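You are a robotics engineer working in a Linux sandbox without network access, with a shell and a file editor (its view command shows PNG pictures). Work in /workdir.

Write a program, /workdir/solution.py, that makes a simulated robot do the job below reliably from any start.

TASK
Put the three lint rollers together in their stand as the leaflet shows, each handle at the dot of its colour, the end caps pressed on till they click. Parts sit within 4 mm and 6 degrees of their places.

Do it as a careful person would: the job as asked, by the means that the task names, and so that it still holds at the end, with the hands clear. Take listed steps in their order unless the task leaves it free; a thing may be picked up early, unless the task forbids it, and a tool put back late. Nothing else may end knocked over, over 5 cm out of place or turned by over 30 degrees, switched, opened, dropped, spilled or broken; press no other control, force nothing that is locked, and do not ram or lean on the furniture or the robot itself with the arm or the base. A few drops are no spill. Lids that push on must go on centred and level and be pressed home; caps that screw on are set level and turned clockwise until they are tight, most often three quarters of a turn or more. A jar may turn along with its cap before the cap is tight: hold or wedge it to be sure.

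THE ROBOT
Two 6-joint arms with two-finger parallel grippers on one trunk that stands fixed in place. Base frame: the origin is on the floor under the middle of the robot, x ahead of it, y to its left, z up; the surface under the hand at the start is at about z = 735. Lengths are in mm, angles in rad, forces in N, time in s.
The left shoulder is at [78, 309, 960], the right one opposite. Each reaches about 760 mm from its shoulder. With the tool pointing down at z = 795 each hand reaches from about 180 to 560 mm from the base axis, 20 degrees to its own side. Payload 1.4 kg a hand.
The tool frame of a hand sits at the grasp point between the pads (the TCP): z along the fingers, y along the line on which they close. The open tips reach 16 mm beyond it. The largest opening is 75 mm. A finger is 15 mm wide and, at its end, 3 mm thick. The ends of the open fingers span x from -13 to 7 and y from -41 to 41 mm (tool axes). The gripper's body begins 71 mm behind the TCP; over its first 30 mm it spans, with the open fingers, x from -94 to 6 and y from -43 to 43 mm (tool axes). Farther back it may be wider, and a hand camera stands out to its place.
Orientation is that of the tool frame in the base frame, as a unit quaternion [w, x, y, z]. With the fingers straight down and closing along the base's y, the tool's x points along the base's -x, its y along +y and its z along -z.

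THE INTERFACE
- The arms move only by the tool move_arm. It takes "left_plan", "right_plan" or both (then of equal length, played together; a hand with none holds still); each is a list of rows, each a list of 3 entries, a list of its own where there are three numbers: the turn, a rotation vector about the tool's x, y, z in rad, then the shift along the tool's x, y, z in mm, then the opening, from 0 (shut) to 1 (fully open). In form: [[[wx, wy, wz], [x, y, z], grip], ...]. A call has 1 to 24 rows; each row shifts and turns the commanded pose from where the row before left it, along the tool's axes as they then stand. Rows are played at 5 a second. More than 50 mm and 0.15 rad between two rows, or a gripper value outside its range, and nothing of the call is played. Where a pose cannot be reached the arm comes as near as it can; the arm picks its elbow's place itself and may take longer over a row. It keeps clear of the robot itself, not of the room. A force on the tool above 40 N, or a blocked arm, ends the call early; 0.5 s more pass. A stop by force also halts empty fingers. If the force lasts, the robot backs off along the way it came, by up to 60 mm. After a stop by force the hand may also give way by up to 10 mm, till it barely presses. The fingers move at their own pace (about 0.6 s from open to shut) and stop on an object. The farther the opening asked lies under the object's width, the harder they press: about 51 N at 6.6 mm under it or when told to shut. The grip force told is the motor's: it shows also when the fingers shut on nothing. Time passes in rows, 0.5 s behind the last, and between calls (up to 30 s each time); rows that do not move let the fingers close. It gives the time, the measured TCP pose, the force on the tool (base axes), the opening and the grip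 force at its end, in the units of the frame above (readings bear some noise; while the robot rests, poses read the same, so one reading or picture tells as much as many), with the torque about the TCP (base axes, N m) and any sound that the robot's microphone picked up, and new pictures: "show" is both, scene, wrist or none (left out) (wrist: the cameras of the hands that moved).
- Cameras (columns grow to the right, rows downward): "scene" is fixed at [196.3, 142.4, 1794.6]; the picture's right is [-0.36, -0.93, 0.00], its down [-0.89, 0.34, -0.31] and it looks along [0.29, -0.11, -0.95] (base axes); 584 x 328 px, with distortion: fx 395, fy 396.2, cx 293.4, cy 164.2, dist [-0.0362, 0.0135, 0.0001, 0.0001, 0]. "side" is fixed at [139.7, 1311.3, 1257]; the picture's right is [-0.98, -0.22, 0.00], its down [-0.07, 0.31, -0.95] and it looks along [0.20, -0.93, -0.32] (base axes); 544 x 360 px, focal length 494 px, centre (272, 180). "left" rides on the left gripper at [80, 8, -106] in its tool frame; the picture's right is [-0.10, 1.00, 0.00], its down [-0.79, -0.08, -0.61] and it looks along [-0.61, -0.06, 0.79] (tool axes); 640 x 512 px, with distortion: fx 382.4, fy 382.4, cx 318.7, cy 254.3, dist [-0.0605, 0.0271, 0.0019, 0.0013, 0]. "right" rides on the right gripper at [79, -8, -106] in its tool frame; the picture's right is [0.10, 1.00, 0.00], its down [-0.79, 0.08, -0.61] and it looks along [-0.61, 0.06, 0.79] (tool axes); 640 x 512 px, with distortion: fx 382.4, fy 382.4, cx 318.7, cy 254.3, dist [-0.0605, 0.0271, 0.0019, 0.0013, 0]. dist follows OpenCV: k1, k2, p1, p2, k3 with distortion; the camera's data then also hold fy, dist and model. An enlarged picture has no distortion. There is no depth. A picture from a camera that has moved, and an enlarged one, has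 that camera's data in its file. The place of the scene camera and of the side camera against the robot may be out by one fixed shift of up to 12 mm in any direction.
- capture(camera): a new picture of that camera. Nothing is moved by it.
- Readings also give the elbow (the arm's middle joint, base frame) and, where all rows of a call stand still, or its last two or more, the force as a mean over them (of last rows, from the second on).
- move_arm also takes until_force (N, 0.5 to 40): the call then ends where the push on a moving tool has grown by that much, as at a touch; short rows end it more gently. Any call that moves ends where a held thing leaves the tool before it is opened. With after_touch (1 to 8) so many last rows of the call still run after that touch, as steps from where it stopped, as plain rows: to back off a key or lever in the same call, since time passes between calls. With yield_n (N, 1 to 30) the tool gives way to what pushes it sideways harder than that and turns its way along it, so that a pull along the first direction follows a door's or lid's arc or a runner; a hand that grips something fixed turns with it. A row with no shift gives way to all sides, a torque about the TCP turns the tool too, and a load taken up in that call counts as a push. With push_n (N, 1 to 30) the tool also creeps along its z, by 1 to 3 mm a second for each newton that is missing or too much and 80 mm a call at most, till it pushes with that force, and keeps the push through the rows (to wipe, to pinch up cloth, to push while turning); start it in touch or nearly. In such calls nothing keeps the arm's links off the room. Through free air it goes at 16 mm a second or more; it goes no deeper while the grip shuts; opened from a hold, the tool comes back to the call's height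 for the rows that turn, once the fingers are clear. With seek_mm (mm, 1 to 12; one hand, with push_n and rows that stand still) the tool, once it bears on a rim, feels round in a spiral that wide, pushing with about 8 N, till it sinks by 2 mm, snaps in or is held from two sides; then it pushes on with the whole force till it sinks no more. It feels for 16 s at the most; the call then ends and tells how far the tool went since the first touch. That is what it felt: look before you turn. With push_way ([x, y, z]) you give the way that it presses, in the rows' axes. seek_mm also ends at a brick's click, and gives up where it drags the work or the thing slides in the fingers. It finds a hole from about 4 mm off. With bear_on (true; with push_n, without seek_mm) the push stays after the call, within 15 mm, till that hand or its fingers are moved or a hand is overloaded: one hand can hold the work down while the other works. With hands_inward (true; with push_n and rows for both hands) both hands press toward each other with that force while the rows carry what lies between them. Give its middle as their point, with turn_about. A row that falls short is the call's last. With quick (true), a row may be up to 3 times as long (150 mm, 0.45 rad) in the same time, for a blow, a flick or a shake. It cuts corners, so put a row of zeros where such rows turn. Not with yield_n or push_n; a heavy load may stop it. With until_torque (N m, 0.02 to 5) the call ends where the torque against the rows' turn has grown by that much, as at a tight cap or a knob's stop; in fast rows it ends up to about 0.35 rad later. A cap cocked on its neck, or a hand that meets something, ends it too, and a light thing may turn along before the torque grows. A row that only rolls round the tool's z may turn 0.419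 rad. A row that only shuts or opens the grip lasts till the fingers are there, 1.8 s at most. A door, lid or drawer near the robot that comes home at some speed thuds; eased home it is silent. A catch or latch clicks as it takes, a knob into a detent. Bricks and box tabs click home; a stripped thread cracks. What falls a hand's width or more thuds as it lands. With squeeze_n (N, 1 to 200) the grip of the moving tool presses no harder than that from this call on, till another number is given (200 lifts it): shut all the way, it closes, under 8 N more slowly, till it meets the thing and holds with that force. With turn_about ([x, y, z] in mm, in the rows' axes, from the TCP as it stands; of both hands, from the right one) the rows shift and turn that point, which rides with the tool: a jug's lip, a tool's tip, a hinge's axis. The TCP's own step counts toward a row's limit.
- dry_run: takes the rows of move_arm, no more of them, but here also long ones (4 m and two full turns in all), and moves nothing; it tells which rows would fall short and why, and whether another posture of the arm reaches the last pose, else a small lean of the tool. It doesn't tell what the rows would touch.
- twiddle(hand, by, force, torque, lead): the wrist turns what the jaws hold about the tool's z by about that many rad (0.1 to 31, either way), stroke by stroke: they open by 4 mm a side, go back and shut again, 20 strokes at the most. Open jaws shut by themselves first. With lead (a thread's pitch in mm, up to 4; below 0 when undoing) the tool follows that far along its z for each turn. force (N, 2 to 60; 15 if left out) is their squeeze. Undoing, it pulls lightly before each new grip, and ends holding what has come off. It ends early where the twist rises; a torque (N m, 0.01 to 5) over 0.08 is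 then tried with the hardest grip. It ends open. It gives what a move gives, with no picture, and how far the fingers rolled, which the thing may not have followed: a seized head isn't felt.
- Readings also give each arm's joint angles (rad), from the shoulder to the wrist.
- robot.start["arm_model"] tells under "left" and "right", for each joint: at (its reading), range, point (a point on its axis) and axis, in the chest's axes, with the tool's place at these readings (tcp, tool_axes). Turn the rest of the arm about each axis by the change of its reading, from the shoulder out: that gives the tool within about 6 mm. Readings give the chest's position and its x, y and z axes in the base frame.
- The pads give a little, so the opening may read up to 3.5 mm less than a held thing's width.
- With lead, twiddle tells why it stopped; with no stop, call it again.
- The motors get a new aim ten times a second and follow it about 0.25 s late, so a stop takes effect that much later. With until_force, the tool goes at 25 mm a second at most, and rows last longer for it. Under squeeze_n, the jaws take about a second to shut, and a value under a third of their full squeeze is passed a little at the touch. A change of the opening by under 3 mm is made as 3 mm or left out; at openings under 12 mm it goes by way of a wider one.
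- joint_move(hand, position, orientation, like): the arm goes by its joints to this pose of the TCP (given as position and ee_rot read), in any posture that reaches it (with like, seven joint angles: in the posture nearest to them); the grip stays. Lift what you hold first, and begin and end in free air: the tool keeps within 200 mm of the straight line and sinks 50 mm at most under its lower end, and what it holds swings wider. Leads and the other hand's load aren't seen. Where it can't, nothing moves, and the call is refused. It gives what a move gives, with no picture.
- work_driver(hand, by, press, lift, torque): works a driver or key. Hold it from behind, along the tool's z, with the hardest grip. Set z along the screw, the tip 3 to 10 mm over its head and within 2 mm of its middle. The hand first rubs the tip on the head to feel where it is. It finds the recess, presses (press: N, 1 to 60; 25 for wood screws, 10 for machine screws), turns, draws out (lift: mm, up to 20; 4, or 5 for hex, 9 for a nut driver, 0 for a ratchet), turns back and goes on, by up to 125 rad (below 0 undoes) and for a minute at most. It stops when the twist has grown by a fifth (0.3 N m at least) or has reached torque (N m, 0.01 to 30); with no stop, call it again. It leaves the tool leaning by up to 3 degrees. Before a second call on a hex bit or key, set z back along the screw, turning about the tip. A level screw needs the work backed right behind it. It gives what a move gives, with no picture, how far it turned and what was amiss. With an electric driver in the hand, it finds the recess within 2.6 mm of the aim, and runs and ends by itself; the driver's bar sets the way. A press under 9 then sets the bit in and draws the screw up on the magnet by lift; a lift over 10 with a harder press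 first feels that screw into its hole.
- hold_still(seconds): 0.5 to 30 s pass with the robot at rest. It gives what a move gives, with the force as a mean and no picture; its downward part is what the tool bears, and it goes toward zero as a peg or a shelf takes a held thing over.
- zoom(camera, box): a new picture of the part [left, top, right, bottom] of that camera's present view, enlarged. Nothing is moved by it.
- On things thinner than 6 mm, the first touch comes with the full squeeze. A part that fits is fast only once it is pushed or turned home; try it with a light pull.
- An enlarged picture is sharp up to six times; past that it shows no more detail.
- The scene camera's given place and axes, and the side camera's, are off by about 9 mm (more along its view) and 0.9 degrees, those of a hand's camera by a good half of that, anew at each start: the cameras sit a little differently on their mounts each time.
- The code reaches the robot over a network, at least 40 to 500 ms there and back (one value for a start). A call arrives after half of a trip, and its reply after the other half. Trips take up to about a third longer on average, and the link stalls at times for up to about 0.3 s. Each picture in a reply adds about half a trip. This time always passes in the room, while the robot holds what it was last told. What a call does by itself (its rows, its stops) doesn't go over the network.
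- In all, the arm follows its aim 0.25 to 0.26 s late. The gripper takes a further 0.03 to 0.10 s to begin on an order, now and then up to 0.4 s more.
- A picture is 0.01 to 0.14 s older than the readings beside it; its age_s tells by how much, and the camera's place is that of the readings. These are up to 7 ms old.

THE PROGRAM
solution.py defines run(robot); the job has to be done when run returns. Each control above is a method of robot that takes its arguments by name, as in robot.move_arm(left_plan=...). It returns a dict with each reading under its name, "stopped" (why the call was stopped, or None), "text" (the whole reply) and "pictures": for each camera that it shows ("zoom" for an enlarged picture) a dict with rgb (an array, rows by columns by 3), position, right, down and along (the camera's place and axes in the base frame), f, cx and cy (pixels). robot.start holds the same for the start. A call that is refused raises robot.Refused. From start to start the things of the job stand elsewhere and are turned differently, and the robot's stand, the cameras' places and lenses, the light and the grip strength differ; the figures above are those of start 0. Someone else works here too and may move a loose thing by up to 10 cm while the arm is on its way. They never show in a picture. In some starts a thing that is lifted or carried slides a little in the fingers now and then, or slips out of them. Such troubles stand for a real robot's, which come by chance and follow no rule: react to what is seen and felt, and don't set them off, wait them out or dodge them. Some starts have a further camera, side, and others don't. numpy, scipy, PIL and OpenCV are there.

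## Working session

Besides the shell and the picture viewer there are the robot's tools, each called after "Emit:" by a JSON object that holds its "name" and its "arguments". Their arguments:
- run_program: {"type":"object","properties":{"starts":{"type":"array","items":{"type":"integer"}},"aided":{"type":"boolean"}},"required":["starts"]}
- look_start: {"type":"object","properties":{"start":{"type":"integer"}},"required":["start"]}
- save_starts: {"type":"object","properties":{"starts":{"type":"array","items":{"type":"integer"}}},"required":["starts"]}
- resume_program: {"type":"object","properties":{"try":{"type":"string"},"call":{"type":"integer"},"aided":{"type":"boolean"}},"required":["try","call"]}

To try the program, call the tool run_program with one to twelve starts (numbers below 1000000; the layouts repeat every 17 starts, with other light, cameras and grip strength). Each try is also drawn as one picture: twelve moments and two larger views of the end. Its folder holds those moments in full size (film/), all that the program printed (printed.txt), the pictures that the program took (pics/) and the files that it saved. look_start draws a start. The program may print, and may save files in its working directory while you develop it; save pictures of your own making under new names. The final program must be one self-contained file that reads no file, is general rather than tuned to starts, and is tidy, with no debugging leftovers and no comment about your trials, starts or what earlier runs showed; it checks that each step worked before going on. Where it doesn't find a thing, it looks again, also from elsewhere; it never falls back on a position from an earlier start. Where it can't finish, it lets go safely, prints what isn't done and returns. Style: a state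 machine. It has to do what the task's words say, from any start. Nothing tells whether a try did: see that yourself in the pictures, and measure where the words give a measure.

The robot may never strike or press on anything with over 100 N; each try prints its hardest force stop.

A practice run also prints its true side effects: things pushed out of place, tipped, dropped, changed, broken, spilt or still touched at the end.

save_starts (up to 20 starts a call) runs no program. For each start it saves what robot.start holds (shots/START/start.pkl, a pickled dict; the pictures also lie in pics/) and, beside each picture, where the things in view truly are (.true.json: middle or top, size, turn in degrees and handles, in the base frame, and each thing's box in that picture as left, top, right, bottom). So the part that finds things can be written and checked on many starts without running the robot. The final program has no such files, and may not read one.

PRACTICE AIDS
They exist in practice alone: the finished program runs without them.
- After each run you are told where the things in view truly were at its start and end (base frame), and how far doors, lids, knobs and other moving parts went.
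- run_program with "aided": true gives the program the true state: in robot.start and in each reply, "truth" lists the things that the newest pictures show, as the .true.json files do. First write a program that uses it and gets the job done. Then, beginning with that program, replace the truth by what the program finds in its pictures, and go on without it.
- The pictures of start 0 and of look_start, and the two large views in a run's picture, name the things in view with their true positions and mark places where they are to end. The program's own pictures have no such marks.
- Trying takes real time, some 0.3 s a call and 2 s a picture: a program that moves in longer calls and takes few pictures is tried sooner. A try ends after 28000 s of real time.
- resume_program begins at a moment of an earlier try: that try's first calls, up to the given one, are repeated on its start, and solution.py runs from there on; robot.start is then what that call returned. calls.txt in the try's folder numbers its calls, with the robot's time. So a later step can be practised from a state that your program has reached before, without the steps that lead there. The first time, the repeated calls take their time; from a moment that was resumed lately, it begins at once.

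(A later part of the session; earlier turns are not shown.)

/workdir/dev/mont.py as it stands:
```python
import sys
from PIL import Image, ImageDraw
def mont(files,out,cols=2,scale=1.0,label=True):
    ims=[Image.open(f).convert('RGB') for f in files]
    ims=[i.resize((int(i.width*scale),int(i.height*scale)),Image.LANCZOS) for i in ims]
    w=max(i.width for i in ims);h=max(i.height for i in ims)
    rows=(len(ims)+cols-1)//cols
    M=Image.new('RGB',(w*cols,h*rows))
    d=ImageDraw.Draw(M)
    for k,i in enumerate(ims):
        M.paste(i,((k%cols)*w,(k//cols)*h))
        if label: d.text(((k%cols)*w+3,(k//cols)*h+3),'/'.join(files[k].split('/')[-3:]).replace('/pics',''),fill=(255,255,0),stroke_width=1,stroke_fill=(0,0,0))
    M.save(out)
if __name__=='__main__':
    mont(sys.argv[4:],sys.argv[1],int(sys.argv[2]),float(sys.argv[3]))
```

```bash
cd /workdir && cat src/c_vision.py src/d_model.py
```

```text
# ---------------------------------------------------------------- pictures

class View:
    """A picture with its lens. Points are given in the camera's frame."""

    def __init__(self, picture):
        self.rgb = picture["rgb"]
        self.size = np.array(self.rgb.shape[1::-1])
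        self.f = np.array([picture["f"], picture.get("fy", picture["f"])], float)
        self.centre = np.array([picture["cx"], picture["cy"]], float)
        self.dist = np.array(picture.get("dist", np.zeros(5)), float)
        self.smooth = cv2.GaussianBlur(self.rgb.astype(np.float32), (0, 0), 0.8)
        self.known = {}

    def pixels(self, X):
        x, y = np.moveaxis(np.clip(X[..., :2] / np.maximum(X[..., 2:], 1), -1.5, 1.5), -1, 0)
        k1, k2, p1, p2, k3 = self.dist
        r = x * x + y * y
        bent = [x * k + 2 * p1 * x * y + p2 * (r + 2 * x * x), y * k + p1 * (r + 2 * y * y) + 2 * p2 * x * y]
        return np.stack(bent, -1) * self.f + self.centre

    def shows(self, u, margin=4):
        return ((u > margin) & (u < self.size - 1 - margin)).all(-1)

    def colours(self, u):
        return sample(self.smooth, u)

    def project(self, T, X, D):
        """Pixels and normals of edge points at pose T, and how the pixels move with a twist of T."""
        u = self.pixels(apply(T, X))
        along = unit(self.pixels(apply(T, X + 0.1 * D)) - u)
        steps = np.diag([1e-2] * 3 + [1e-4] * 3)
        J = np.stack([(self.pixels(apply(T @ twist(d), X)) - u) / d.sum() for d in steps], -1)
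        return u, along[:, ::-1] * (1, -1), J

    def find_edges(self, u, normal, reach):
        """Offsets along the normals to the likeliest edges within reach, and weights for their contrast."""
        half = int(2 * reach + 2)
        d = np.arange(-half, half + 1.0)
        line = u[:, None] + normal[:, None] * np.r_[-half - 1, d, half + 1][:, None]
        across = 1.5 * normal[:, None, ::-1] * (1, -1)
        colour = sum(self.colours(line + k * across) for k in (-1, 0, 1)) / 3
        change, mean = (colour[:, 2:] - colour[:, :-2]) / 2, colour.mean(1, keepdims=True) + 1
        change -= 0.6 * unit(mean) * (change * unit(mean)).sum(-1, keepdims=True)    # shadows count for less
        slope = np.linalg.norm(change, axis=-1) * 28 / np.sqrt(mean.sum(-1) + 50)
        peak = np.zeros(slope.shape, bool)
        peak[:, 1:-1] = (slope[:, 1:-1] >= slope[:, :-2]) & (slope[:, 1:-1] > slope[:, 2:])
        merit = peak * np.minimum(slope, 10 + 0.2 * slope) * np.exp(-0.5 * (d / reach) ** 2)
        k = np.clip(merit.argmax(1), 1, 2 * half - 1)
        a, b, c = (slope[np.arange(len(k)), k + i] for i in (-1, 0, 1))
        offset = d[k] + np.clip(0.5 * (a - c) / np.minimum(a - 2 * b + c, -1e-6), -0.5, 0.5)
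        return offset, np.clip((b - 1.5) / 3, 0, 1) * (merit.max(1) > 0)

    def remember(self, key, function, *arguments):
            self.known[key] = function(self, *arguments)

    def field(self, blur):
        return self.remember(blur, edge_field, blur)


def sample(image, u):
    grid = u.reshape(len(u), -1, 2).astype(np.float32)
    values = cv2.remap(image, grid, None, cv2.INTER_LINEAR, borderMode=cv2.BORDER_REPLICATE)
    return values.reshape(u.shape[:-1] + image.shape[2:])


def edge_field(view, blur):
    """The direction of the edges as (cos, sin) of twice its angle, with a length that saturates at one."""
    total = view.smooth.sum(-1, keepdims=True)
    image = np.dstack([400 * view.smooth / (total + 30), 0.3 * total])
    gx, gy = cv2.Sobel(image, -1, 1, 0) / 8, cv2.Sobel(image, -1, 0, 1) / 8
    field = np.dstack([(gx * gx - gy * gy).sum(-1), 2 * (gx * gy).sum(-1)])
    strength = (gx * gx + gy * gy).sum(-1, keepdims=True)
    return cv2.GaussianBlur(field / (strength + 36), (0, 0), blur)


def double_angle(normal):
    return np.column_stack([normal[:, 0] ** 2 - normal[:, 1] ** 2, 2 * normal[:, 0] * normal[:, 1]])


class Fit:
    """A pose in the camera's frame as the edges give it, starting from a guess with a covariance.

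    share: how many of the expected edge points were found; support: the same for those that fix the
    least certain direction; surprise: the squared distance from the guess, in standard deviations.
    """

    def __init__(self, view, edges, guess, cov):
        self.view, self.edges, self.guess, self.cov = view, edges, guess, cov + spread(0.1, 0.15)
        self.T, self.count, self.share, self.support, self.surprise = guess, 0, 0.0, 0.0, 0.0
        X, D = edges(guess)
        self.expected = len(X)
        if len(X) < 12:
            return
        u, normal, J = view.project(guess, X, D)
        doubt = np.sqrt(np.einsum("nij,jk,nik->n", J, cov, J).mean())
        starts = self.search(u, normal, J, doubt) if doubt > 2.5 else [np.zeros(6)]
        results = [self.refine(guess @ twist(start), 4.0 if doubt > 1.5 else 2.5) for start in starts]
        self.T, self.count, self.share, self.support, self.surprise, self.info, self.slope = max(
            results, key=lambda result: result[2] + 0.3 * result[3] - 0.004 * result[4])

    @property
    def good(self):
        return bool(self.share > 0.6 and self.support > 0.2 and self.count >= 20 and self.surprise < 30)

    def search(self, u, normal, J, doubt):
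        """A few distinct twists at which the edges of the picture run like those of the shape."""
        keep = RNG.permutation(len(u))[:100]
        u, J, wanted = u[keep], J[keep], double_angle(normal[keep])
        root = np.linalg.cholesky(self.cov)
        moves = (J @ root).reshape(-1, 6).T

        def merit(z, blur):
            found = sample(self.view.field(blur), u + (z @ moves).reshape(len(z), -1, 2))
            return (found * wanted).sum(-1).mean(1) * blur - 0.004 * (z * z).sum(1)

        z = 1.4 * RNG.standard_normal((int(np.clip(30 * doubt ** 2, 500, 24000)), 6))
        z = z[np.argsort(-merit(z, 3))[:40]]
        for size, blur in ((4, 3), (2.5, 3), (2, 1.5), (1, 1.5)):
            tries = z[:, None] + RNG.standard_normal((len(z), 30, 6)) * min(size / doubt, 0.7)
            merits = merit(tries.reshape(-1, 6), blur).reshape(len(z), -1)
            z = tries[np.arange(len(z)), merits.argmax(1)][np.argsort(-merits.max(1))]
        chosen = []
        for candidate in z:
            if len(chosen) < 3 and all(((candidate - other) @ moves).std() > 3 for other in chosen):
                chosen.append(candidate)
        return [root @ candidate for candidate in chosen]

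    def refine(self, T, reach):
        """Draws the shape onto the nearest edges. A seventh unknown is how much fatter it looks than it is."""
        prior = block_diag(np.linalg.inv(self.cov), 1 / 0.35 ** 2)
        for reach in (reach, reach, 2.0, 1.5, 1.3, 1.3):
            X, D = self.edges(T)
            if len(X) < 12:
                return T, 0, 0.0, 0.0, 0.0, None, None
            u, normal, J = self.view.project(T, X, D)
            offset, contrast = self.view.find_edges(u, normal, reach)
            A = np.column_stack([np.einsum("ni,nij->nj", normal, J), np.ones(len(X))])
            moved, step = np.r_[untwist(inv(self.guess) @ T), 0], np.zeros(7)
            worth = min(0.5, 30 / len(X)) / 0.35 ** 2    # neighbouring points share their errors
            for _ in range(5):
                weight = worth * contrast / (1 + ((offset - A @ step) / (0.6 * reach)) ** 2) ** 2
                info = A.T @ (A * weight[:, None])
                step = np.linalg.solve(info + prior, A.T @ (weight * offset) - prior @ moved)
            T = T @ twist(step[:6])
        rest = offset - A @ step
        found = (np.abs(rest) < 1.0) & (contrast > 0.3)
        support = eigvalsh(worth * A[found].T @ A[found] + prior, worth * A.T @ A + prior)[0]
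        moved = untwist(inv(self.guess) @ T)
        info = info[:6, :6] - np.outer(info[6, :6], info[6, :6]) / (info + prior)[6, 6]
        return T, found.sum(), found.mean(), support, moved @ prior[:6, :6] @ moved, info, A[:, :6].T @ (weight * rest)


def sweep(view, eye, shape, rest, turns, count=8):
    """Poses on the table at which the shape's edges run like those in the picture, the likeliest first."""
    (near, far), (right, left) = AREA
    grid = box(np.arange(-60, 60, 3), np.arange(-60, 60, 3), [0])
    field, found = view.field(3), []
    for x, y, turn in itertools.product(np.arange(near + 60, far + 60, 120), np.arange(right + 60, left + 60, 120), turns):
        placed = pose(rot(turn * DEG * UP), (x, y, TABLE)) @ rest
        T = inv(eye) @ placed
        if T[2, 3] < 50 or not view.shows(view.pixels(T[:3, 3]), -90 * view.f[0] / T[2, 3]):
            continue
        X, D = shape.edges(inv(T)[:3, 3])
        keep = np.linspace(0, len(X) - 1, 64).astype(int)
        u, normal, J = view.project(T, X[keep], D[keep])
        moves = (grid @ placed[:3, :3] @ J[..., :3].reshape(-1, 3).T).reshape(len(grid), -1, 2)
        merit = sample(field, u + moves).reshape(len(grid), -1) @ double_angle(normal).ravel()
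        peaks = np.flatnonzero(merit == cv2.dilate(merit.reshape(40, 40), np.ones((9, 9))).ravel())
        found += [(merit[k], shift(*grid[k]) @ placed) for k in peaks[np.argsort(-merit[peaks])[:4]]]
    chosen = []
    for _, T in sorted(found, key=lambda entry: -entry[0]):
        if len(chosen) < count and all(np.linalg.norm(T[:3, 3] - other[:3, 3]) > 15 for other in chosen):
            chosen.append(T)
    return chosen


# ---------------------------------------------------------------- the model of the scene

class Frame:
    """A pose against a parent frame. Its error is a twist in the filter's state."""

    def __init__(self, T, parent=None):
        self.T, self.parent, self.J, self.at = T, parent, np.eye(6), None

    @property
    def pose(self):
        return self.parent.pose @ self.T if self.parent else self.T

    def correct(self, d):
        self.T = self.T @ twist(d)


class Filter:
    """An iterated Kalman filter over a tree of frames."""

    def __init__(self):
        self.frames, self.P = [], np.zeros((0, 0))

    def add(self, frame, cov):
        frame.at = slice(len(self.P), len(self.P) + len(cov))
        self.frames.append(frame)
        self.P = block_diag(self.P, cov)
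        return frame

    def loosen(self, at, cov):
        self.P[at, at] += cov

    def forget(self, at, cov):
        self.P[at], self.P[:, at] = 0, 0
        self.loosen(at, cov)

    def jacobian(self, frame):
        J, below = np.zeros((6, len(self.P))), np.eye(4)
        while frame:
            J[:, frame.at] = adjoint(inv(below)) @ frame.J
            below, frame = frame.T @ below, frame.parent
        return J

    def between(self, a, b):
        """The pose of b in a, and how it changes with the state."""
        T = inv(a.pose) @ b.pose
        return T, self.jacobian(b) - adjoint(inv(T)) @ self.jacobian(a)

    def doubt(self, a, b):
        H = self.between(a, b)[1]
        return H @ self.P @ H.T

    def attach(self, frame, parent):
        frame.T, H = self.between(parent, frame)
        frame.parent = parent
        self.P[frame.at] = H @ self.P
        self.P[:, frame.at] = self.P @ H.T

    def observe(self, a, b, T, info, slope=np.zeros(6)):
        """Takes in that b lies at T in a, with this information matrix."""
        done = np.zeros(len(self.P))
        for _ in range(3):
            guess, H = self.between(a, b)
            PH = self.P @ H.T
            gain = PH @ np.linalg.inv(np.eye(6) + info @ H @ PH)
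            step = gain @ (slope - info @ (untwist(inv(T) @ guess) - H @ done)) - done
            for frame in self.frames:
                frame.correct(step[frame.at])
            done += step
        self.P -= gain @ info @ PH.T
        self.P = (self.P + self.P.T) / 2


class Arm(Frame):
    """The tool's frame. The joints: base yaw, shoulder, elbow, wrist pitch, wrist yaw, roll."""

    LOW = np.array([-2.58, -1.535, 0.4, -1.535, 0.035, -2.059])
    HIGH = np.array([3.02, 2.059, 3.054, 1.535, 3.106, 2.059])
    REST = np.array([0, 0, 90, 90, 90, 0]) * DEG
    AXES = np.eye(3)[[2, 1, 1, 1, 0, 2]]
    LINKS = np.array([(20, 0, 0), (0, 0, 264), (245, 0, 60), (0, 0, -74), (0, 0, 0), (-44, 0, -166.3)])
    LEADS = np.outer((1, -1), (0.27, 0.9, 0.55, 0.3, 0.35, 0.35)) * DEG
    light_gap = 7.7    # the opening to ask for so that the fingers barely hold a rod
    STIFFNESS = np.array([80, 80, 80, 12.5, 12.5, 12.5]) * 1000    # N mm per rad
    # Errors of each joint: jitter, offset, gain, backlash and sag; then of each link's length.
    ERRORS = np.r_[np.array([[0.04] * 6, [2, 2, 2, 3.5, 3, 3.5], [0.6] * 6, [0.12] * 6, [0.5] * 6]).ravel() * DEG,
                   [1.0] * 6]

    def __init__(self, name, side):
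        self.mount = shift(60, 300 * side, 960)
        super().__init__(np.eye(4), Frame(self.mount))
        self.name, self.side, self.signs = name, side, np.array([-side, 1, 1, 1, side, side], float)
        self.errors, self.play, self.q = np.zeros(36), np.zeros(6), None
        self.way = np.ones(6)
        self.leads = self.LEADS.copy()
        self.aim = self.bracket = self.camera = self.held = None
        self.calibrated = False
        self.grip, self.opening = 1.0, OPEN

    def chain(self, q, stretch=np.zeros(6)):
        """The frames of the six joints and the tool, against the arm's base."""
        frames, T = [], np.eye(4)
        for axis, angle, link, extra in zip(self.AXES, (q - self.REST) * self.signs, self.LINKS, stretch):
            frames.append(T @ pose(rot(axis * angle)))
            T = frames[-1] @ shift(*(link + extra * unit(link)))
        return np.array(frames), T @ pose(DOWN)

    def nominal(self, q):
        return self.mount @ self.chain(q)[1]

    def inverse(self, T):
        """The joint angles that read as the pose T, or None."""
        wrist = apply(inv(self.mount) @ T, (-44, 0, -166.3))
        yaw = heading(wrist)
        R = rot(-yaw * UP) @ T[:3, :3]
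        lean = np.arctan2(-R[0, 2], -R[2, 2])
        x, z = np.hypot(*wrist[:2]) + 74 * np.sin(lean) - 20, wrist[2] + 74 * np.cos(lean)
        fore = np.hypot(245, 60)
        cosine = (x * x + z * z - 264 ** 2 - fore ** 2) / (2 * 264 * fore)
        if abs(cosine) >= 1:
            return None
        bend = np.arccos(cosine)
        shoulder = np.arctan2(x, z) - np.arctan2(fore * np.sin(bend), 264 + fore * cosine)
        elbow = bend + np.arctan2(60, 245) - np.pi / 2
        R = rot([0, -lean, 0]) @ R @ DOWN
        angles = (yaw, shoulder, elbow, lean - shoulder - elbow,
                  np.arctan2(-R[1, 2], R[2, 2]), np.arctan2(-R[0, 1], R[0, 0]))
        return self.REST + self.signs * angles

    def actual(self, q):
        """Where the tool truly is against the base at these readings, and how that changes with the errors."""
        frames, T = self.chain(q)
        axes = np.einsum("nij,nj->ni", frames[:, :3, :3], self.AXES) * self.signs[:, None]
        sag = np.cross(axes, T[:3, 3] - frames[:, :3, 3])[:, 2] / 400
        causes = np.hstack([np.diag(cause) for cause in (np.ones(6), np.ones(6), q - self.REST, self.play, sag)])
        frames, T = self.chain(q + causes @ self.errors[:30], self.errors[30:])
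        axes = np.einsum("nij,nj->ni", frames[:, :3, :3], self.AXES) * self.signs[:, None]
        turns = np.hstack([np.cross(frames[:, :3, 3], axes), axes]).T
        stretches = np.hstack([np.einsum("nij,nj->ni", frames[:, :3, :3], unit(self.LINKS)), np.zeros((6, 3))]).T
        return T, adjoint(inv(T)) @ np.hstack([turns @ causes, stretches])

    def at_joints(self, q):
        return self.parent.T @ self.actual(q)[0]

    @property
    def lead(self):
        """How far the command has to run ahead of each joint, the way it last went."""
        return np.where(self.way > 0, *self.leads)

    def solve(self, T, rounds=3):
        """The readings at which the tool truly has the pose T, or None."""
        q = self.inverse(T)
        for _ in range(rounds):
            if q is not None:
                q = self.inverse(self.nominal(q) @ inv(self.at_joints(q)) @ T)
        return q

    def reach(self, T):
        q = self.solve(T)
        if self.margin(q) < 0.02:
            raise Trouble(f"a pose is out of the {self.name} arm's reach")
        return q

    def learn(self, goal, moved):
        """Corrects the leads by what the joints that moved fell short of their goal."""
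        short = np.clip(goal - self.q, -0.8 * DEG, 0.8 * DEG) * moved
        self.leads[(self.way < 0).astype(int), np.arange(6)] += 0.35 * short
        self.leads = np.clip(self.leads, self.LEADS - 0.9 * DEG, self.LEADS + 0.9 * DEG)

    def levers(self, point):
        """How a point of the tool moves with each joint."""
        here = apply(self.pose, point)
        return np.array([apply(self.at_joints(self.q + d), point) - here for d in 1e-4 * np.eye(6)]).T * 1e4

    def steps(self, start, goal, step):
        """Poses on the way between two joint angles, at most step mm apart."""
        start, goal = np.clip([start, goal], self.LOW + 0.01, self.HIGH - 0.01)
        for count in itertools.count(1 + int(np.abs(goal - start).max() / 0.14)):
            poses = [self.nominal(q) for q in np.linspace(start, goal, count + 1)]
            rows = np.array([untwist(inv(a) @ b) for a, b in zip(poses, poses[1:])])
            if (np.linalg.norm(rows.reshape(-1, 2, 3), axis=2) < (step, min(step * 0.006, 0.14))).all():
                return poses[1:]

    def margin(self, q):
        return -1.0 if q is None else min((q - self.LOW).min(), (self.HIGH - q).min())

    def correct(self, d):
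        self.errors += d
        self.T, self.J = self.actual(self.q)


class Part(Frame):
    """A thing on the table, in a hand, or in its place on the stand."""

    def __init__(self, kind, parent):
        super().__init__(np.eye(4), parent)
        self.kind, self.shape = kind, SHAPES[kind]
        self.lost, self.tints, self.failures = True, None, 0

    @property
    def middle(self):
        return apply(self.pose, self.shape.centre)

    @property
    def upright(self):
        return self.pose[2, 2] > 0.9

    def about(self, frame, mm, degrees):
        """The covariance of the part's twist for shifts and turns along the axes of this pose."""
        A = adjoint(inv(self.pose) @ frame)
        return A @ spread(mm, degrees) @ A.T

    def on_table(self, mm, degrees):
        return self.about(pose(p=self.middle), (mm, mm, 0.2), (0.2, 0.2, degrees))

    def slack(self):
        """How it may have moved unseen."""
        if isinstance(self.parent, Arm):
            return self.about(self.parent.pose, (5, 1, 5), (2, 6, 2))
        if not isinstance(self.parent, Part):
            return self.on_table(5, 4)
        return spread((0.5, 0.5, 0.3), (0.3, 0.3, 2))
```

```bash
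cd /workdir && cat dev/log.py dev/show.sh dev/ctx.sh dev/stat.py dev/sub.py dev/build.py
```

```text
# ---- development only
import pickle,time,os,sys,traceback
np.set_printoptions(precision=2,suppress=True,linewidth=220)
LOG=open('dev.txt','w');SHOTS=[];CUR={}
def say(*a):
    print(*[f'{x:.2f}' if isinstance(x,(float,np.floating)) else x for x in a],file=LOG,flush=True)
def tw(d): return np.r_[d[:3],d[3:]/DEG]
class Spy:
    def __init__(s,robot): s.r=robot;s.start=robot.start;s.Refused=robot.Refused;s.n=0;s.t=0;s.truth=robot.start.get('truth');s.last=robot.start
    def __getattr__(s,name):
        def call(**k):
            out=getattr(s.r,name)(**k);s.n+=1
            if 'truth' in out: s.truth=out['truth']
            if 'time' in out and 'left_position' in out: s.t=out['time'];s.last=out
            extra=[l for l in out['text'].split('\n') if not l.startswith(('stops so far','left_','right_','time','chest','left j','right j','truth'))] if name not in('capture','zoom') else []
            if out.get('stopped') or extra: say(f'   #{s.n} {name}',out.get('stopped'),'|',' '.join(extra)[:300])
            if out.get('pictures'): CUR['pic']=list(out['pictures'].values())[0]
            return out
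        return call
_capture=Rig.capture
def capture(self,arm,*a,**k):
    v=_capture(self,arm,*a,**k);name=arm.name;v.n=self.robot.n;v.marks=[];v.pic=CUR['pic'];v.arm=name;v.opening=arm.opening;v.mount=arm.camera.T.copy();flush();SHOTS.append(v);return v
Rig.capture=capture
def flush():
    while SHOTS:
        v=SHOTS.pop();im=v.rgb.copy()
        for name,T,X,good in v.marks:
            for p in v.pixels(apply(T,X)): cv2.circle(im,(int(p[0]*8),int(p[1]*8)),7,(0,255,0) if good else (255,0,255),-1,cv2.LINE_AA,3)
        cv2.imwrite(f'v{v.n:04d}.jpg',im[...,::-1],[1,85])
        pickle.dump(dict(pic={**v.pic,'rgb':cv2.imencode('.png',v.rgb)[1]},marks=v.marks,arm=v.arm,opening=v.opening,mount=v.mount),open(f'v{v.n:04d}.pkl','wb'))
_Fit=Fit.__init__
def fit_init(self,*a,**k):
    _Fit(self,*a,**k);CUR.setdefault('fits',[]).append(self)
Fit.__init__=fit_init
def name_of(r,p): return p.kind+str([q for q in r.parts if q.kind==p.kind].index(p))
def report(view,name,good):
    fits=CUR.get('fits',[])
    if not fits: return
    f=max(fits,key=lambda f:f.share)
    if hasattr(view,'marks'): view.marks.append((name,f.T,f.edges(f.T)[0],good))
    say(f'     v{getattr(view,"n",0)} {name} {good}',' '.join(f'[{f.count} {f.share:.2f} u{f.support:.2f} s{f.surprise:.0f}]' for f in fits),np.round(tw(untwist(inv(f.guess)@f.T)),1))
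_see=Rig.see
def see(self,view,camera,part,*a,**k):
    CUR['fits']=[];good=_see(self,view,camera,part,*a,**k)
    if good is not None or CUR['fits'][0].expected>=30: report(view,name_of(self,part),good)
    return good
Rig.see=see
_sf=Rig.see_fingers
def see_fingers(self,view,arm):
    CUR['fits']=[];good=_sf(self,view,arm);report(view,'fingers',good);return good
Rig.see_fingers=see_fingers
def side(r,P,z=5,cam='side'):
    c=r.robot.start['pictures'].get(cam)
    if c is None: return
    d=np.array(P)-c['position'];H,W=c['rgb'].shape[:2]
    u=c['cx']+c['f']*(d@c['right'])/(d@c['along']);v=c['cy']+c['f']*(d@c['down'])/(d@c['along'])
    u=np.clip(u,W/z/2,W-W/z/2-.01);v=np.clip(v,H/z/2,H-H/z/2-.01)
    p=r.robot.zoom(camera=cam,box=[float(b) for b in(u-W/z/2,v-H/z/2,u+W/z/2,v+H/z/2)])['pictures']['zoom']
    cv2.imwrite(f's{r.robot.n:04d}.jpg',p['rgb'][...,::-1])

def watch(r,P,z=4):
    state(r,JOB.arm,'  watch')
    if os.path.exists('/workdir/tmp/zoom'): side(r,P,z)
def state(r,a,tag):
    extra=''
    if a.held:
        h=a.held;extra=f'| in hand {np.round(apply(h.T,(0,0,KINDS[h.kind].height)),1)} a{np.degrees(np.arctan2(-h.T[0,2],-h.T[2,2])):.0f} tilt {np.degrees(np.arccos(min(1,h.pose[2,2]))):.1f}'
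        if JOB.socket is not None and np.linalg.norm(JOB.place(0)[:2,3]-h.pose[:2,3])<30:
            z=JOB.height();extra+=f' off {np.round((h.pose-JOB.place(min(z,KINDS[h.kind].mouth)))[:2,3],1)} h{z:.1f}'
    say(f'#{r.robot.n} t{r.robot.t}',tag,a.name[0],np.round(a.pose[:3,3]),'p%.0f'%np.degrees(np.arccos(-a.pose[2,2])),'o',a.opening,'g',r.robot.last[a.name+'_grip_force'],'F',a.force,extra)
def traced(name):
    f=getattr(Job,name)
    def g(self):
        state(self.rig,self.arm,name.upper()+(' '+name_of(self.rig,self.part) if self.part else ''))
        if name in SNAP: snap(self,name)
        try: return f(self)
        except Trouble as t: say('!!!! TROUBLE',t);raise
    g.__name__=name;setattr(Job,name,g)
for _n in 'survey bring choose calibrate fetch raise_handle stand_handle lift set_down put_back insert seat check recover finish search press give_up inspect'.split():
    if hasattr(Job,_n): traced(_n)
_plan=Planner.plan
def plan(self):
    t=time.process_time();p=_plan(self);say('   plan',name_of(self.rig,self.part),np.round(self.part.middle),p.merit,p.arm and p.arm.name,'' if p.grasp is None else 'pitch %.0f yaw %.0f'%(np.degrees(np.arctan2(-p.grasp[2,0],-p.grasp[2,2])),np.degrees(heading(p.grasp[:3,1]))-90),'' if p.rest is None else np.round(p.rest[:3,3]),'cpu',time.process_time()-t);return p
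Planner.plan=plan
_settle=Rig.settle
def settle(self,arm,point,target,*a,**k):
    n=self.robot.n;e=apply(arm.pose,point)-target;ok=_settle(self,arm,point,target,*a,**k);say('   settle',ok,(self.robot.n-n),np.round(e,1),'->',np.round(apply(arm.pose,point)-target,1));return ok
Rig.settle=settle
_find=Rig.find
def find(self,view,camera,part):
    CUR['fits']=[];_find(self,view,camera,part);say('   find',name_of(self,part),not part.lost,np.round(part.middle),np.sort([round(f.share,2) for f in CUR['fits']])[::-1][:5])
Rig.find=find
_clutter=Rig.note_clutter
def note_clutter(self,view):
    _clutter(self,view);n=self.robot.n;cv2.imwrite(f'over{n:04d}.png',view.rgb[...,::-1]);pickle.dump(dict(f=view.f[0],cx=view.centre[0],cy=view.centre[1],T=camera_pose(self.robot.start['pictures']['scene']),T2=self.scene.pose),open(f'over{n:04d}.pkl','wb'))
    im=view.rgb.copy();C=inv(self.scene.pose)
    for p in view.pixels(apply(C,self.clutter)): cv2.circle(im,(int(p[0]),int(p[1])),3,(255,0,255),-1)
    for part in self.parts:
        if not part.lost:
            for p in view.pixels(apply(C@part.pose,part.shape.edges(inv(C@part.pose)[:3,3])[0])): cv2.circle(im,(int(p[0]),int(p[1])),2,(0,255,0),-1)
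    cv2.imwrite(f'map{n:04d}.jpg',cv2.resize(im[...,::-1],None,fx=.6,fy=.6,interpolation=cv2.INTER_AREA))
Rig.note_clutter=note_clutter
SNAP=('choose','bring','insert','seat','recover','press','check','survey')
class Pk(pickle.Pickler):
    def persistent_id(s,o):
        if isinstance(o,Spy): return 'spy'
        if isinstance(o,Shape): return 'S'+[k for k in SHAPES if SHAPES[k] is o][0]
        if isinstance(o,type) and globals().get(o.__name__) is o: return 'C'+o.__name__
class Un(pickle.Unpickler):
    def persistent_load(s,i): return s.spy if i=='spy' else SHAPES[i[1:]] if i[0]=='S' else globals()[i[1:]]
    def find_class(s,m,n): return globals()[n] if n in('Plan','Job','Rig','Filter','Frame','Arm','Part','View') else super().find_class(m,n)
def snap(job,name):
    try:
        with open(f'job{job.rig.robot.n:04d}_{name}.pkl','wb') as f: Pk(f).dump(job)
    except Exception as e: say('snap failed',repr(e)[:200])
def restore(robot):
    """resume: /workdir/tmp/resume names a job pickle"""
    path=open('/workdir/tmp/resume').read().strip();spy=Spy(robot);base=os.path.basename(path)
    spy.n=int(base[3:7]);spy.t=robot.start.get('time',0);spy.start=pickle.load(open(os.path.dirname(path)+'/first.pkl','rb'));spy.last=spy.start
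    pickle.dump(spy.start,open('first.pkl','wb'))
    u=Un(open(path,'rb'));u.spy=spy;job=u.load()
    for a in job.rig.arms:
        if not hasattr(a,'bracket'): a.bracket=inv(a.nominal(np.delete(spy.start[a.name+'_joint angles'],2)))@camera_pose(spy.start['pictures'][a.name])
    job.rig.sounds=getattr(job.rig,'sounds',[])
    return job,base[8:-4]
def run(robot):
    global JOB
    t0=time.time()
    try:
        if robot.start.get('time',1)>0:
            JOB,first=restore(robot)
            if 'experiment' in globals(): experiment(JOB)
            else: JOB.run(getattr(JOB,first))
        else:
            pickle.dump(robot.start,open('first.pkl','wb'));JOB=Job(Spy(robot));JOB.run(JOB.survey)
    except Exception: say(traceback.format_exc())
    flush();say('END real',time.time()-t0)
def side_check(job):
    """lateral offset (along the side picture's right) between the held part's foot and the support's top, by the side camera"""
    r=job.rig;part=job.part;c=r.robot.start['pictures'].get('side')
    if c is None: return
    side(r,part.pose[:3,3],6);v=View(CUR['pic']);cam=Frame(camera_pose(c));res=[]
    roller=job.rollers[job.socket];sup=roller[-1] if roller else None
    if sup is None: return
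    f0=Fit(v,r.visible(v,cam,sup),inv(cam.pose)@sup.pose,sup.about(pose(p=sup.middle),15,1));C=sup.pose@inv(f0.T);cam=Frame(C)
    for p,z in((part,0),(roller[0],170) if part.kind!='refill' else (roller[1],79)):
        f=Fit(v,r.visible(v,cam,p),inv(C)@p.pose,p.about(pose(p=apply(p.pose,(0,0,z))),2.5,1));res.append((apply(f.T,(0,0,z))-apply(f.guess,(0,0,z)),f.count,f.share))
    say('   SIDE err(right,down)',(res[0][0]-res[1][0])[:2],[(x[1],round(x[2],2)) for x in res],f0.share)
#!/bin/bash
# show.sh [run] : condensed log
d=${1:-$(ls -d /workdir/runs/* | tail -1)}; [ -d "$d" ] || d=$(ls -d /workdir/runs/$1* | tail -1)
grep -v -E "^ +v[0-9]+ \w+ True \[[^]]*\] \[ *-?[0-9.]+ +-?[0-9.]+ +-?[0-9.]+ +-?[0-9.]+ +-?[0-9.]+ +-?[0-9.]+ *\]$" $d/dev.txt | grep -v "^   find" | tr -s ' ' | sed 's/; the commanded pose now.*//' | cut -c1-175
#!/bin/bash
# ctx.sh run from to : condensed log between call numbers
bash /workdir/dev/show.sh $1 | awk -v a=$2 -v b=$3 '{if (match($0,/^ ?#[0-9]+/)) {s=substr($0,RSTART,RLENGTH); gsub(/[ #]/,"",s); n=s+0} if (n>=a && n<=b) print}' | grep -v pinch | sed -E 's/ F \[[^]]*\]//; s/ t[0-9.]+ / /' | cut -c1-${4:-150}
import sys,glob,re
for d in sorted(sum([glob.glob(f'/workdir/runs/{p}*') for p in sys.argv[1:]],[])):
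    L=open(d+'/dev.txt').read().split('\n');out=[];cur=None
    for i,l in enumerate(L):
        m=re.match(r'#(\d+) t\S+ ([A-Z_]+) (\w+)',l)
        if m:
            if m[2]=='INSERT': cur=[m[3][0]+m[3][-1]+'#'+m[1]];out.append(cur);n=0
            elif m[2] not in('PRESS',): cur=None if m[2]!='INSERT' else cur
            if m[2]=='RAISE_HANDLE': pass
        if cur is not None:
            if l.startswith('   settle'):
                if 'False' in l: cur.append('x')
                else:
                    w=[x for x in L[i+1:i+6] if 'watch' in x and ' h' in x]
                    if len(w)>1: cur.append(w[1].split(' h')[-1])
            if l.startswith('   push') and 'snap' in l: cur.append('F'+l.split()[1])
        if l.startswith('!!!!'): out.append(['!'+l[13:45]])
    print(d.split('/')[-1],' | '.join(' '.join(c) for c in out))
A,B,C,D,E,F=['/workdir/src/'+n for n in('a_head.py','b_shapes.py','c_vision.py','d_model.py','e_rig.py','f_plan.py')];G='/workdir/src/g_job.py'
L='/workdir/dev/log.py'
def sub(path,a,b,n=1):
    s=open(path).read();assert s.count(a)>=1,(path,a);open(path,'w').write(s.replace(a,b) if n==0 else s.replace(a,b,n))
def between(path,a,b,new):
    s=open(path).read();i=s.index(a);j=s.index(b,i);open(path,'w').write(s[:i]+new+s[j:])
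import sys,glob,os
os.chdir('/workdir')
s=''.join(open(f).read() for f in sorted(glob.glob('src/*.py')))
for f in sys.argv[1:]: s+='\n\n'+open(f).read()
compile(s,'solution.py','exec')
open('solution.py','w').write(s);print(len(s.splitlines()),'lines')
```

Emit:
{"name": "resume_program", "arguments": {"try": "035_start1", "call": 27}}

```text
start 1: the program ran to its end; ended at 790 s after 531 calls; force stops 0; side effects: none; picture: runs/036_start1/film.png
truly, at the start (base frame, mm): roller stand middle [373.0, 239.0, 758.0], turned 107.0 degrees; red roller handle middle [489.0, 460.0, 744.0], turned -90.0 degrees; roller spool middle [265.0, 407.0, 774.0], turned -128.0 degrees; sticky refill middle [519.0, -129.0, 772.0], turned 146.0 degrees; yellow roller handle middle [374.0, 517.0, 744.0], turned -94.0 degrees; roller spool middle [483.0, 261.0, 774.0], turned 14.0 degrees; sticky refill middle [241.0, -60.0, 772.0], turned -10.0 degrees; blue roller handle middle [401.0, 398.0, 744.0], turned -92.0 degrees; roller spool middle [426.0, 74.0, 774.0], turned -22.0 degrees; sticky refill middle [482.0, -4.0, 772.0], turned 2.0 degrees; roller end cap middle [260.0, 11.0, 741.0], turned 116.0 degrees; roller end cap middle [380.0, 3.0, 741.0], turned -63.0 degrees; roller end cap middle [398.0, -104.0, 741.0], turned -89.0 degrees; pot lid middle [325.0, -200.0, 740.0], turned -90.0 degrees; pot lid middle [400.0, -200.0, 740.0], turned -90.0 degrees; bottle cap middle [325.0, -270.0, 747.0], turned -90.0 degrees
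truly, at the end (base frame, mm): roller stand middle [373.0, 239.0, 758.0], turned 107.0 degrees; red roller handle middle [489.0, 460.0, 744.0], turned -90.0 degrees; roller spool middle [235.0, 403.0, 774.0], turned -130.0 degrees; sticky refill middle [519.0, -129.0, 772.0], turned 146.0 degrees; yellow roller handle middle [374.0, 517.0, 744.0], turned -94.0 degrees; roller spool middle [483.0, 261.0, 774.0], turned 14.0 degrees; sticky refill middle [241.0, -60.0, 772.0], turned -10.0 degrees; blue roller handle middle [319.0, 415.0, 820.0], turned -101.0 degrees; roller spool middle [426.0, 74.0, 774.0], turned -22.0 degrees; sticky refill middle [482.0, -4.0, 772.0], turned 2.0 degrees; roller end cap middle [260.0, 11.0, 741.0], turned 116.0 degrees; roller end cap middle [380.0, 3.0, 741.0], turned -63.0 degrees; roller end cap middle [398.0, -104.0, 741.0], turned -89.0 degrees; toothbrush handle middle [310.0, -560.0, 770.0], turned -90.0 degrees; lip balm middle [305.0, -630.0, 766.0], turned -90.0 degrees; night cream pot middle [305.0, -413.0, 750.0], turned -90.0 degrees
```

```bash
cd /workdir && grep RES runs/036_start1/dev.txt; sed -n 286,322p src/e_rig.py
```

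```text
RES 0 |0 tip(-6.8,11.0) edge z9 a98 e-1 g2.0 TROUBLE the handle is not seen in the fingers []
RES 8 |0 tip(-5.4,12.4) edge z11 a98 e-0 g1.9 |1 tip(-1.3,4.5) edge z12 a44 e36 g1.5 sq 42.5 |2 tip(-2.1,5.5) edge z14 a44 e89 g42.5 |3 tip(-4.5,8.2) edge z15 a57 e83 g42.9 []
RES 0 |0 tip(-7.6,10.4) edge z10 a90 e-1 g1.7 |1 tip(-2.8,2.3) edge z12 a42 e38 g1.8 |2 tip(-0.5,0.0) edge z11 a31 e79 g2.0 |3 tip(-4.8,-3.6) edge z8 a42 e86 g55.7 []
RES 8 |0 tip(-7.1,10.5) edge z10 a90 e-1 g1.7 |1 tip(-3.1,5.5) edge z15 a44 e36 g0.1 sq 42.8 |2 tip(-4.9,6.9) edge z18 a45 e88 g43.3 |3 tip(-5.4,7.8) edge z18 a48 e88 g43.5 []
RES 0 |0 tip(-5.8,11.1) edge z11 a91 e-1 g1.2 |1 tip(-1.3,2.8) edge z11 a42 e38 g1.7 |2 tip(1.0,0.8) edge z10 a28 e76 g1.8 |3 tip(-3.3,-9.6) edge z4 a35 e80 g58.3 []
RES 8 |0 tip(-6.1,10.6) edge z11 a90 e-1 g1.8 |1 tip(-1.8,3.2) edge z12 a42 e37 g1.8 sq 43.1 |2 tip(0.7,3.2) edge z10 a40 e88 g43.3 |3 tip(-2.1,2.5) edge z9 a50 e87 g41.4 []
RES 0 |0 tip(-6.2,10.5) edge z10 a91 e-1 g2.1 |1 tip(-1.6,2.9) edge z11 a42 e37 g1.7 |2 tip(0.0,0.8) edge z10 a32 e80 g1.5 |3 tip(-4.2,-1.9) edge z8 a45 e86 g6.2 []
RES 5 |0 tip(-4.8,11.1) edge z11 a91 e-1 g2.1 |1 tip(-0.7,4.5) edge z12 a42 e37 g2.5 sq 41.9 |2 tip(-3.4,4.2) edge z14 a44 e88 g41.7 |3 tip(-3.6,7.7) edge z15 a55 e84 g42.6 []
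RES 0 |0 tip(-6.7,11.1) edge z11 a91 e-1 g1.4 |1 tip(-1.8,2.3) edge z11 a43 e37 g1.5 |2 tip(0.2,0.2) edge z10 a31 e79 g1.9 TROUBLE the handle has slipped out of the fingers []
            T = pose(R, point - R @ (arm.camera.T[:3, 3] + (distance + farther) * unit(np.array([-0.33, 0, 1]))))
            options.append((abs(pitch - 20) + 0.5 * farther + abs(aside), T))
        for _, T in sorted(options, key=lambda option: option[0]):
            if self.suits(arm, T, 30):
                self.travel(arm, arm.solve(T))
                return True
        return False

    def park(self, arm):
        yaw = arm.side * 65 * DEG
        goal = arm.inverse(pose(tool_axes(yaw, 15 * DEG), apply(arm.mount, rot(yaw * UP) @ (290, 0, 45))))
        if np.abs(goal - arm.q).max() > 0.05:
            self.travel(arm, goal)

    def miss(self, part):
        """Notes that a close look did not find the part, so that a thing which only resembles it is passed over."""
        part.lost = True
        self.misses.append(part.middle)

    def find(self, view, camera, part):
        """Searches the table in the picture for a lost part."""
        before, options = part.pose, []
        for rest, turns in RESTS[part.kind]:
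            for T in view.remember((part.kind, rest.tobytes()), sweep, camera.pose, part.shape, rest, turns):
                part.T, part.parent = T, self.world
                taken = any(np.linalg.norm(other.middle - part.middle) < 25 for other in self.parts if not other.lost)
                if taken or TRUNK.gap(apply(T, part.shape.cloud), np.eye(4)) < -15:
                    continue
                ray = pose(turn_onto(UP, camera.pose[:3, 3] - part.middle), part.middle)
                depth = np.sqrt(self.filter.doubt(self.world, camera)[2, 2]) + 1
                cov = part.on_table(*SEARCH_DOUBT[part.kind]) + part.about(ray, (0, 0, depth), (1, 1, 0))
                fit = Fit(view, self.visible(view, camera, part), inv(camera.pose) @ T, cov)
                misses = sum(np.linalg.norm(place - part.middle) < 12 for place in self.misses)
                hidden = 1 - fit.expected / len(part.shape.edges(inv(fit.guess)[:3, 3])[0])
                options.append((fit.good * fit.share - 0.25 * hidden - 0.06 * misses, fit, T))
        merit, fit, part.T = max(options + [(0.68, None, before)], key=lambda option: option[0])
        if fit:
```

```bash
cd /workdir && ls runs/036_start1/s*.jpg; python3 dev/mont.py tmp/m.png 3 0.8 runs/036_start1/s*.jpg; bash dev/ctx.sh 036_start1 0 200 | head -70
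```

```text
runs/036_start1/s0057.jpg
runs/036_start1/s0121.jpg
runs/036_start1/s0174.jpg
runs/036_start1/s0235.jpg
runs/036_start1/s0282.jpg
runs/036_start1/s0340.jpg
runs/036_start1/s0397.jpg
runs/036_start1/s0482.jpg
runs/036_start1/s0534.jpg
runs/036_start1/s0537.jpg
#27 CHOOSE handle2 l [316. 235. 967.] p9 o 75.00 g 0.10 
 plan handle2 [407. 403. 744.] 44.71 left pitch 8 yaw -2 cpu 0.07
#27 FETCH handle2 l [316. 235. 967.] p9 o 75.00 g 0.10 
 v30 handle2 True [152 0.84 u0.38 s7] [152 0.84 u0.36 s1] [ 4.8 -0.1 -3.5 0.3 -0.1 0.5]
 settle True 1 [-1.6 -0.5 3.6] -> [-0.7 -0.5 -0.3]
#54 RAISE_HANDLE handle2 l [485. 400. 753.] p7 o 7.80 g 2.00 | in hand [-1.4 -0. 10.2] a98 tilt 90.9
!!!! TROUBLE the handle is not seen in the fingers
RES 0 |0 tip(-6.8,11.0) edge z9 a98 e-1 g2.0 TROUBLE the handle is not seen in the fingers []
#59 SURVEY handle2 l [450. 400. 897.] p11 o 29.50 g 0.00 
#75 FETCH handle2 l [ 189. 556. 1005.] p13 o 29.50 g 0.20 
 v78 handle0 True [141 0.80 u0.57 s2] [139 0.79 u0.53 s0] [ 0. -0.1 0. -0.2 0.1 -0. ]
 settle True 3 [-1.8 0.4 2.8] -> [ 0.7 -0.4 0.5]
#114 RAISE_HANDLE handle2 l [477. 379. 755.] p8 o 7.70 g 1.90 | in hand [ 0. -0.1 11.7] a98 tilt 90.4
#123 PUT_BACK handle2 l [325. 413. 907.] p50 o 6.70 g 42.90 | in hand [ 0.1 -0.1 11.2] a57 tilt 7.2
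RES 8 |0 tip(-5.4,12.4) edge z11 a98 e-0 g1.9 |1 tip(-1.3,4.5) edge z12 a44 e36 g1.5 sq 42.5 |2 tip(-2.1,5.5) edge z14 a44 e89 g42.5 |3 tip(-4.5,8.2) 
#129 SURVEY handle2 l [468. 381. 811.] p7 o 23.60 g 0.00 
 v0 spool1 True [10 0.08 u0.05 s1] [126 0.98 u0.94 s17] [-19.5 -0.8 0. 0.1 0. -10.5]
#145 FETCH handle2 l [ 191. 558. 1007.] p14 o 23.60 g 0.00 
 v148 handle0 True [136 0.75 u0.53 s1] [135 0.74 u0.50 s0] [-0.1 -0.1 -0.3 -0.1 0.1 -0.1]
 settle True 2 [-0.5 -0.5 3.2] -> [-1.1 -0.5 -0.6]
#168 RAISE_HANDLE handle2 l [472. 381. 754.] p1 o 7.80 g 1.70 | in hand [-2.1 -0.2 10.4] a90 tilt 90.9
#176 PUT_BACK handle2 l [324. 414. 900.] p46 o 6.70 g 55.70 | in hand [-1. -0. 0.5] a42 tilt 4.1
RES 0 |0 tip(-7.6,10.4) edge z10 a90 e-1 g1.7 |1 tip(-2.8,2.3) edge z12 a42 e38 g1.8 |2 tip(-0.5,0.0) edge z11 a31 e79 g2.0 |3 tip(-4.8,-3.6) edge z8 
#182 SURVEY handle2 l [471. 380. 810.] p1 o 24.20 g 0.00 
 v0 refill1 True [127 0.78 u0.46 s0] [130 0.80 u0.23 s0] [-0.1 0.1 0.1 0. 0. -2.3]
#198 FETCH handle2 l [ 191. 559. 1007.] p14 o 24.20 g 0.10 
 v201 handle0 True [141 0.77 u0.55 s1] [140 0.77 u0.52 s0] [-0.1 -0.1 -0.2 -0. 0.2 -0.1]
 settle True 4 [-2.3 -1. 1.9] -> [-0.5 0.8 -0.5]
```

View /workdir/tmp/m.png

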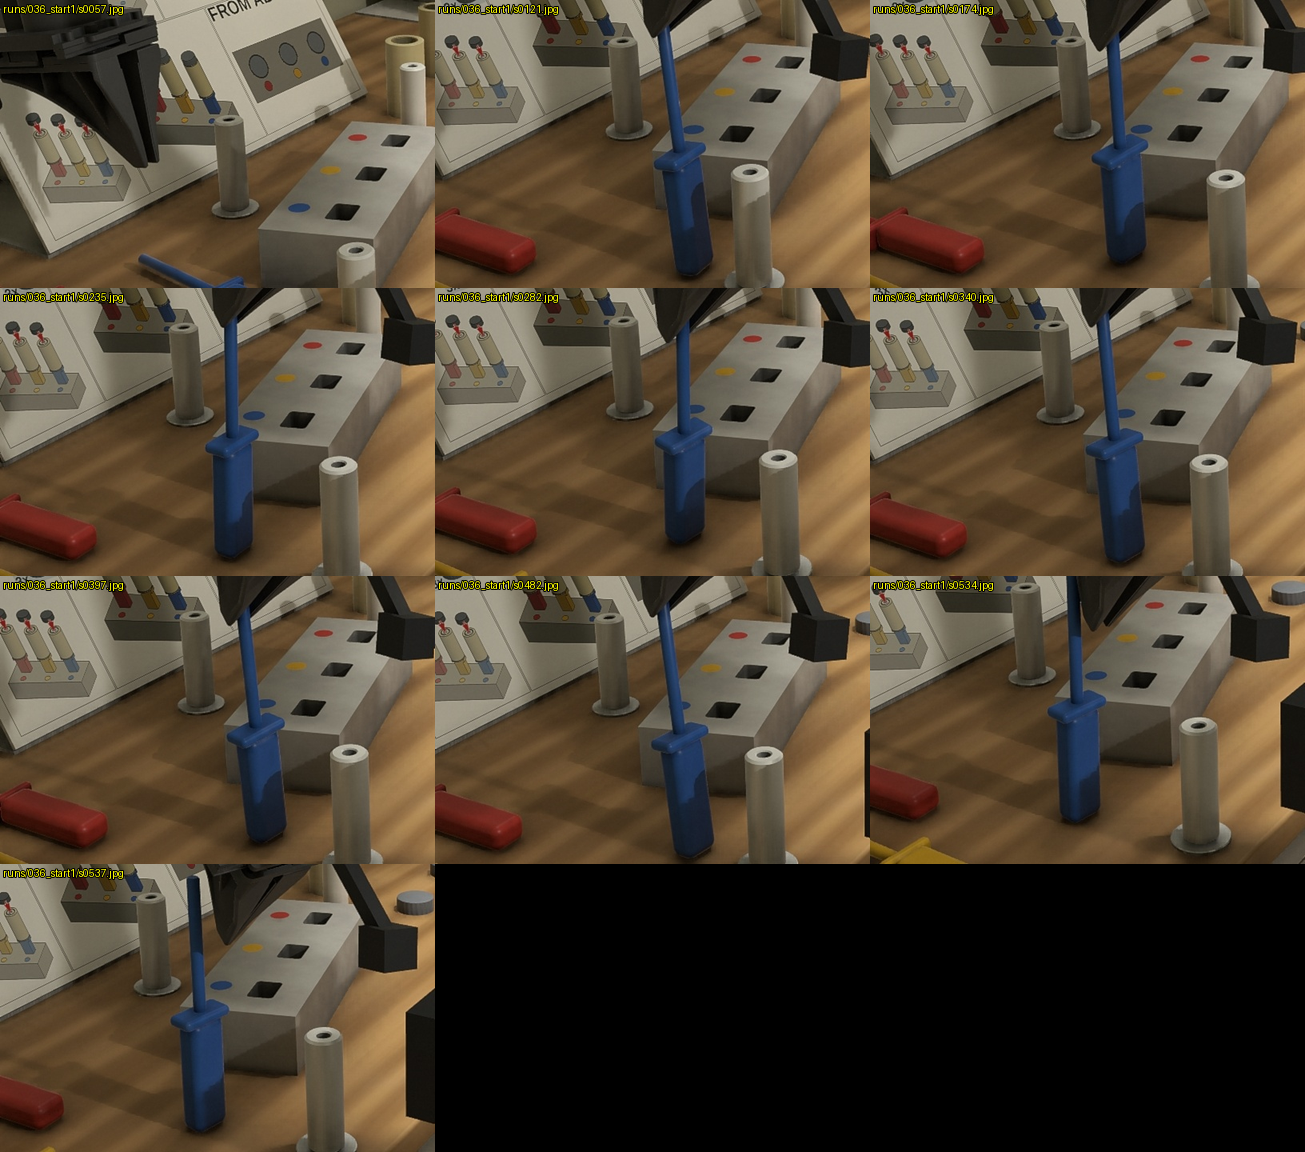

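```bash
cd /workdir && grep -E "PUT_BACK|RAISE" runs/036_start1/dev.txt | cut -c1-200; sed -n 166,178p runs/036_start1/calls.txt | cut -c1-400; ls runs/036_start1 | head -20
```

```text
#54 t78.9 RAISE_HANDLE handle2 l [485. 400. 753.] p7 o 7.80 g 2.00 F [0.4 0.1 3.2] | in hand [-1.4 -0.  10.2] a98 tilt 90.9
#114 t153.6 RAISE_HANDLE handle2 l [477. 379. 755.] p8 o 7.70 g 1.90 F [-0.1  1.1 -0.3] | in hand [ 0.  -0.1 11.7] a98 tilt 90.4
#123 t171.7 PUT_BACK handle2 l [325. 413. 907.] p50 o 6.70 g 42.90 F [-0.6 -1.1  9.4] | in hand [ 0.1 -0.1 11.2] a57 tilt 7.2
#168 t232.1 RAISE_HANDLE handle2 l [472. 381. 754.] p1 o 7.80 g 1.70 F [0.3 0.9 0. ] | in hand [-2.1 -0.2 10.4] a90 tilt 90.9
#176 t247.9 PUT_BACK handle2 l [324. 414. 900.] p46 o 6.70 g 55.70 F [-0.8  0.   7.3] | in hand [-1.  -0.   0.5] a42 tilt 4.1
#228 t316.6 RAISE_HANDLE handle2 l [471. 377. 754.] p1 o 7.90 g 1.70 F [1.4 0.  1.3] | in hand [-1.6 -0.2 10.5] a90 tilt 90.7
#237 t334.6 PUT_BACK handle2 l [319. 413. 907.] p49 o 7.00 g 43.50 F [-1.2 -0.9 10.7] | in hand [-1.4 -0.  11.5] a48 tilt 1.9
#276 t384.7 RAISE_HANDLE handle2 l [465. 373. 754.] p0 o 7.80 g 1.20 F [1.2 0.9 1.4] | in hand [-0.3 -0.2 11.1] a91 tilt 90.9
#284 t400.2 PUT_BACK handle2 l [312. 416. 897.] p46 o 7.00 g 58.30 F [-0.1 -1.3  4.4] | in hand [-0.1  0.1 -5.1] a35 tilt 10.5
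#333 t465.2 RAISE_HANDLE handle2 l [467. 369. 754.] p0 o 7.80 g 1.80 F [-1.   0.4  3. ] | in hand [-0.6 -0.2 10.6] a90 tilt 90.7
#342 t483.4 PUT_BACK handle2 l [320. 415. 907.] p48 o 6.60 g 41.40 F [-0.4 -1.9  9. ] | in hand [2.2 0.1 6. ] a50 tilt 2.7
#391 t547.6 RAISE_HANDLE handle2 l [463. 371. 754.] p0 o 7.80 g 2.10 F [1.1 0.4 3.5] | in hand [-0.7 -0.2 10.5] a91 tilt 90.9
#399 t567.8 PUT_BACK handle2 l [318. 417. 902.] p47 o 8.50 g 6.20 F [-0.4 -0.3  6.8] | in hand [-0.4  0.4  2. ] a45 tilt 4.4
#475 t677.0 RAISE_HANDLE handle2 l [464. 367. 754.] p0 o 7.60 g 2.10 F [-0.3 -0.5  0.1] | in hand [ 0.7 -0.3 11. ] a91 tilt 91.0
#484 t695.0 PUT_BACK handle2 l [316. 413. 908.] p48 o 6.70 g 42.60 F [-0.7 -1.7 10.2] | in hand [ 0.9 -0.1 10.9] a55 tilt 6.4
#528 t751.9 RAISE_HANDLE handle2 l [457. 366. 755.] p0 o 7.80 g 1.40 F [0.3 0.1 0.3] | in hand [-1.2 -0.2 11. ] a91 tilt 90.6
166 231.0 s hold_still
167 232.1 s hold_still
168 232.3 s capture
169 236.2 s move_arm
170 236.3 s capture
171 242.8 s move_arm
172 243.0 s capture
173 245.8 s move_arm
174 246.0 s zoom
175 247.9 s move_arm
176 248.1 s capture
177 249.8 s joint_move
178 250.9 s move_arm
calls.txt
dev.txt
film
film.png
first.pkl
job0027_choose.pkl
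job0059_survey.pkl
job0129_survey.pkl
job0182_survey.pkl
job0243_survey.pkl
job0290_survey.pkl
job0348_survey.pkl
job0405_survey.pkl
job0490_survey.pkl
job0539_survey.pkl
map0075.jpg
map0145.jpg
map0198.jpg
map0259.jpg
map0306.jpg
```

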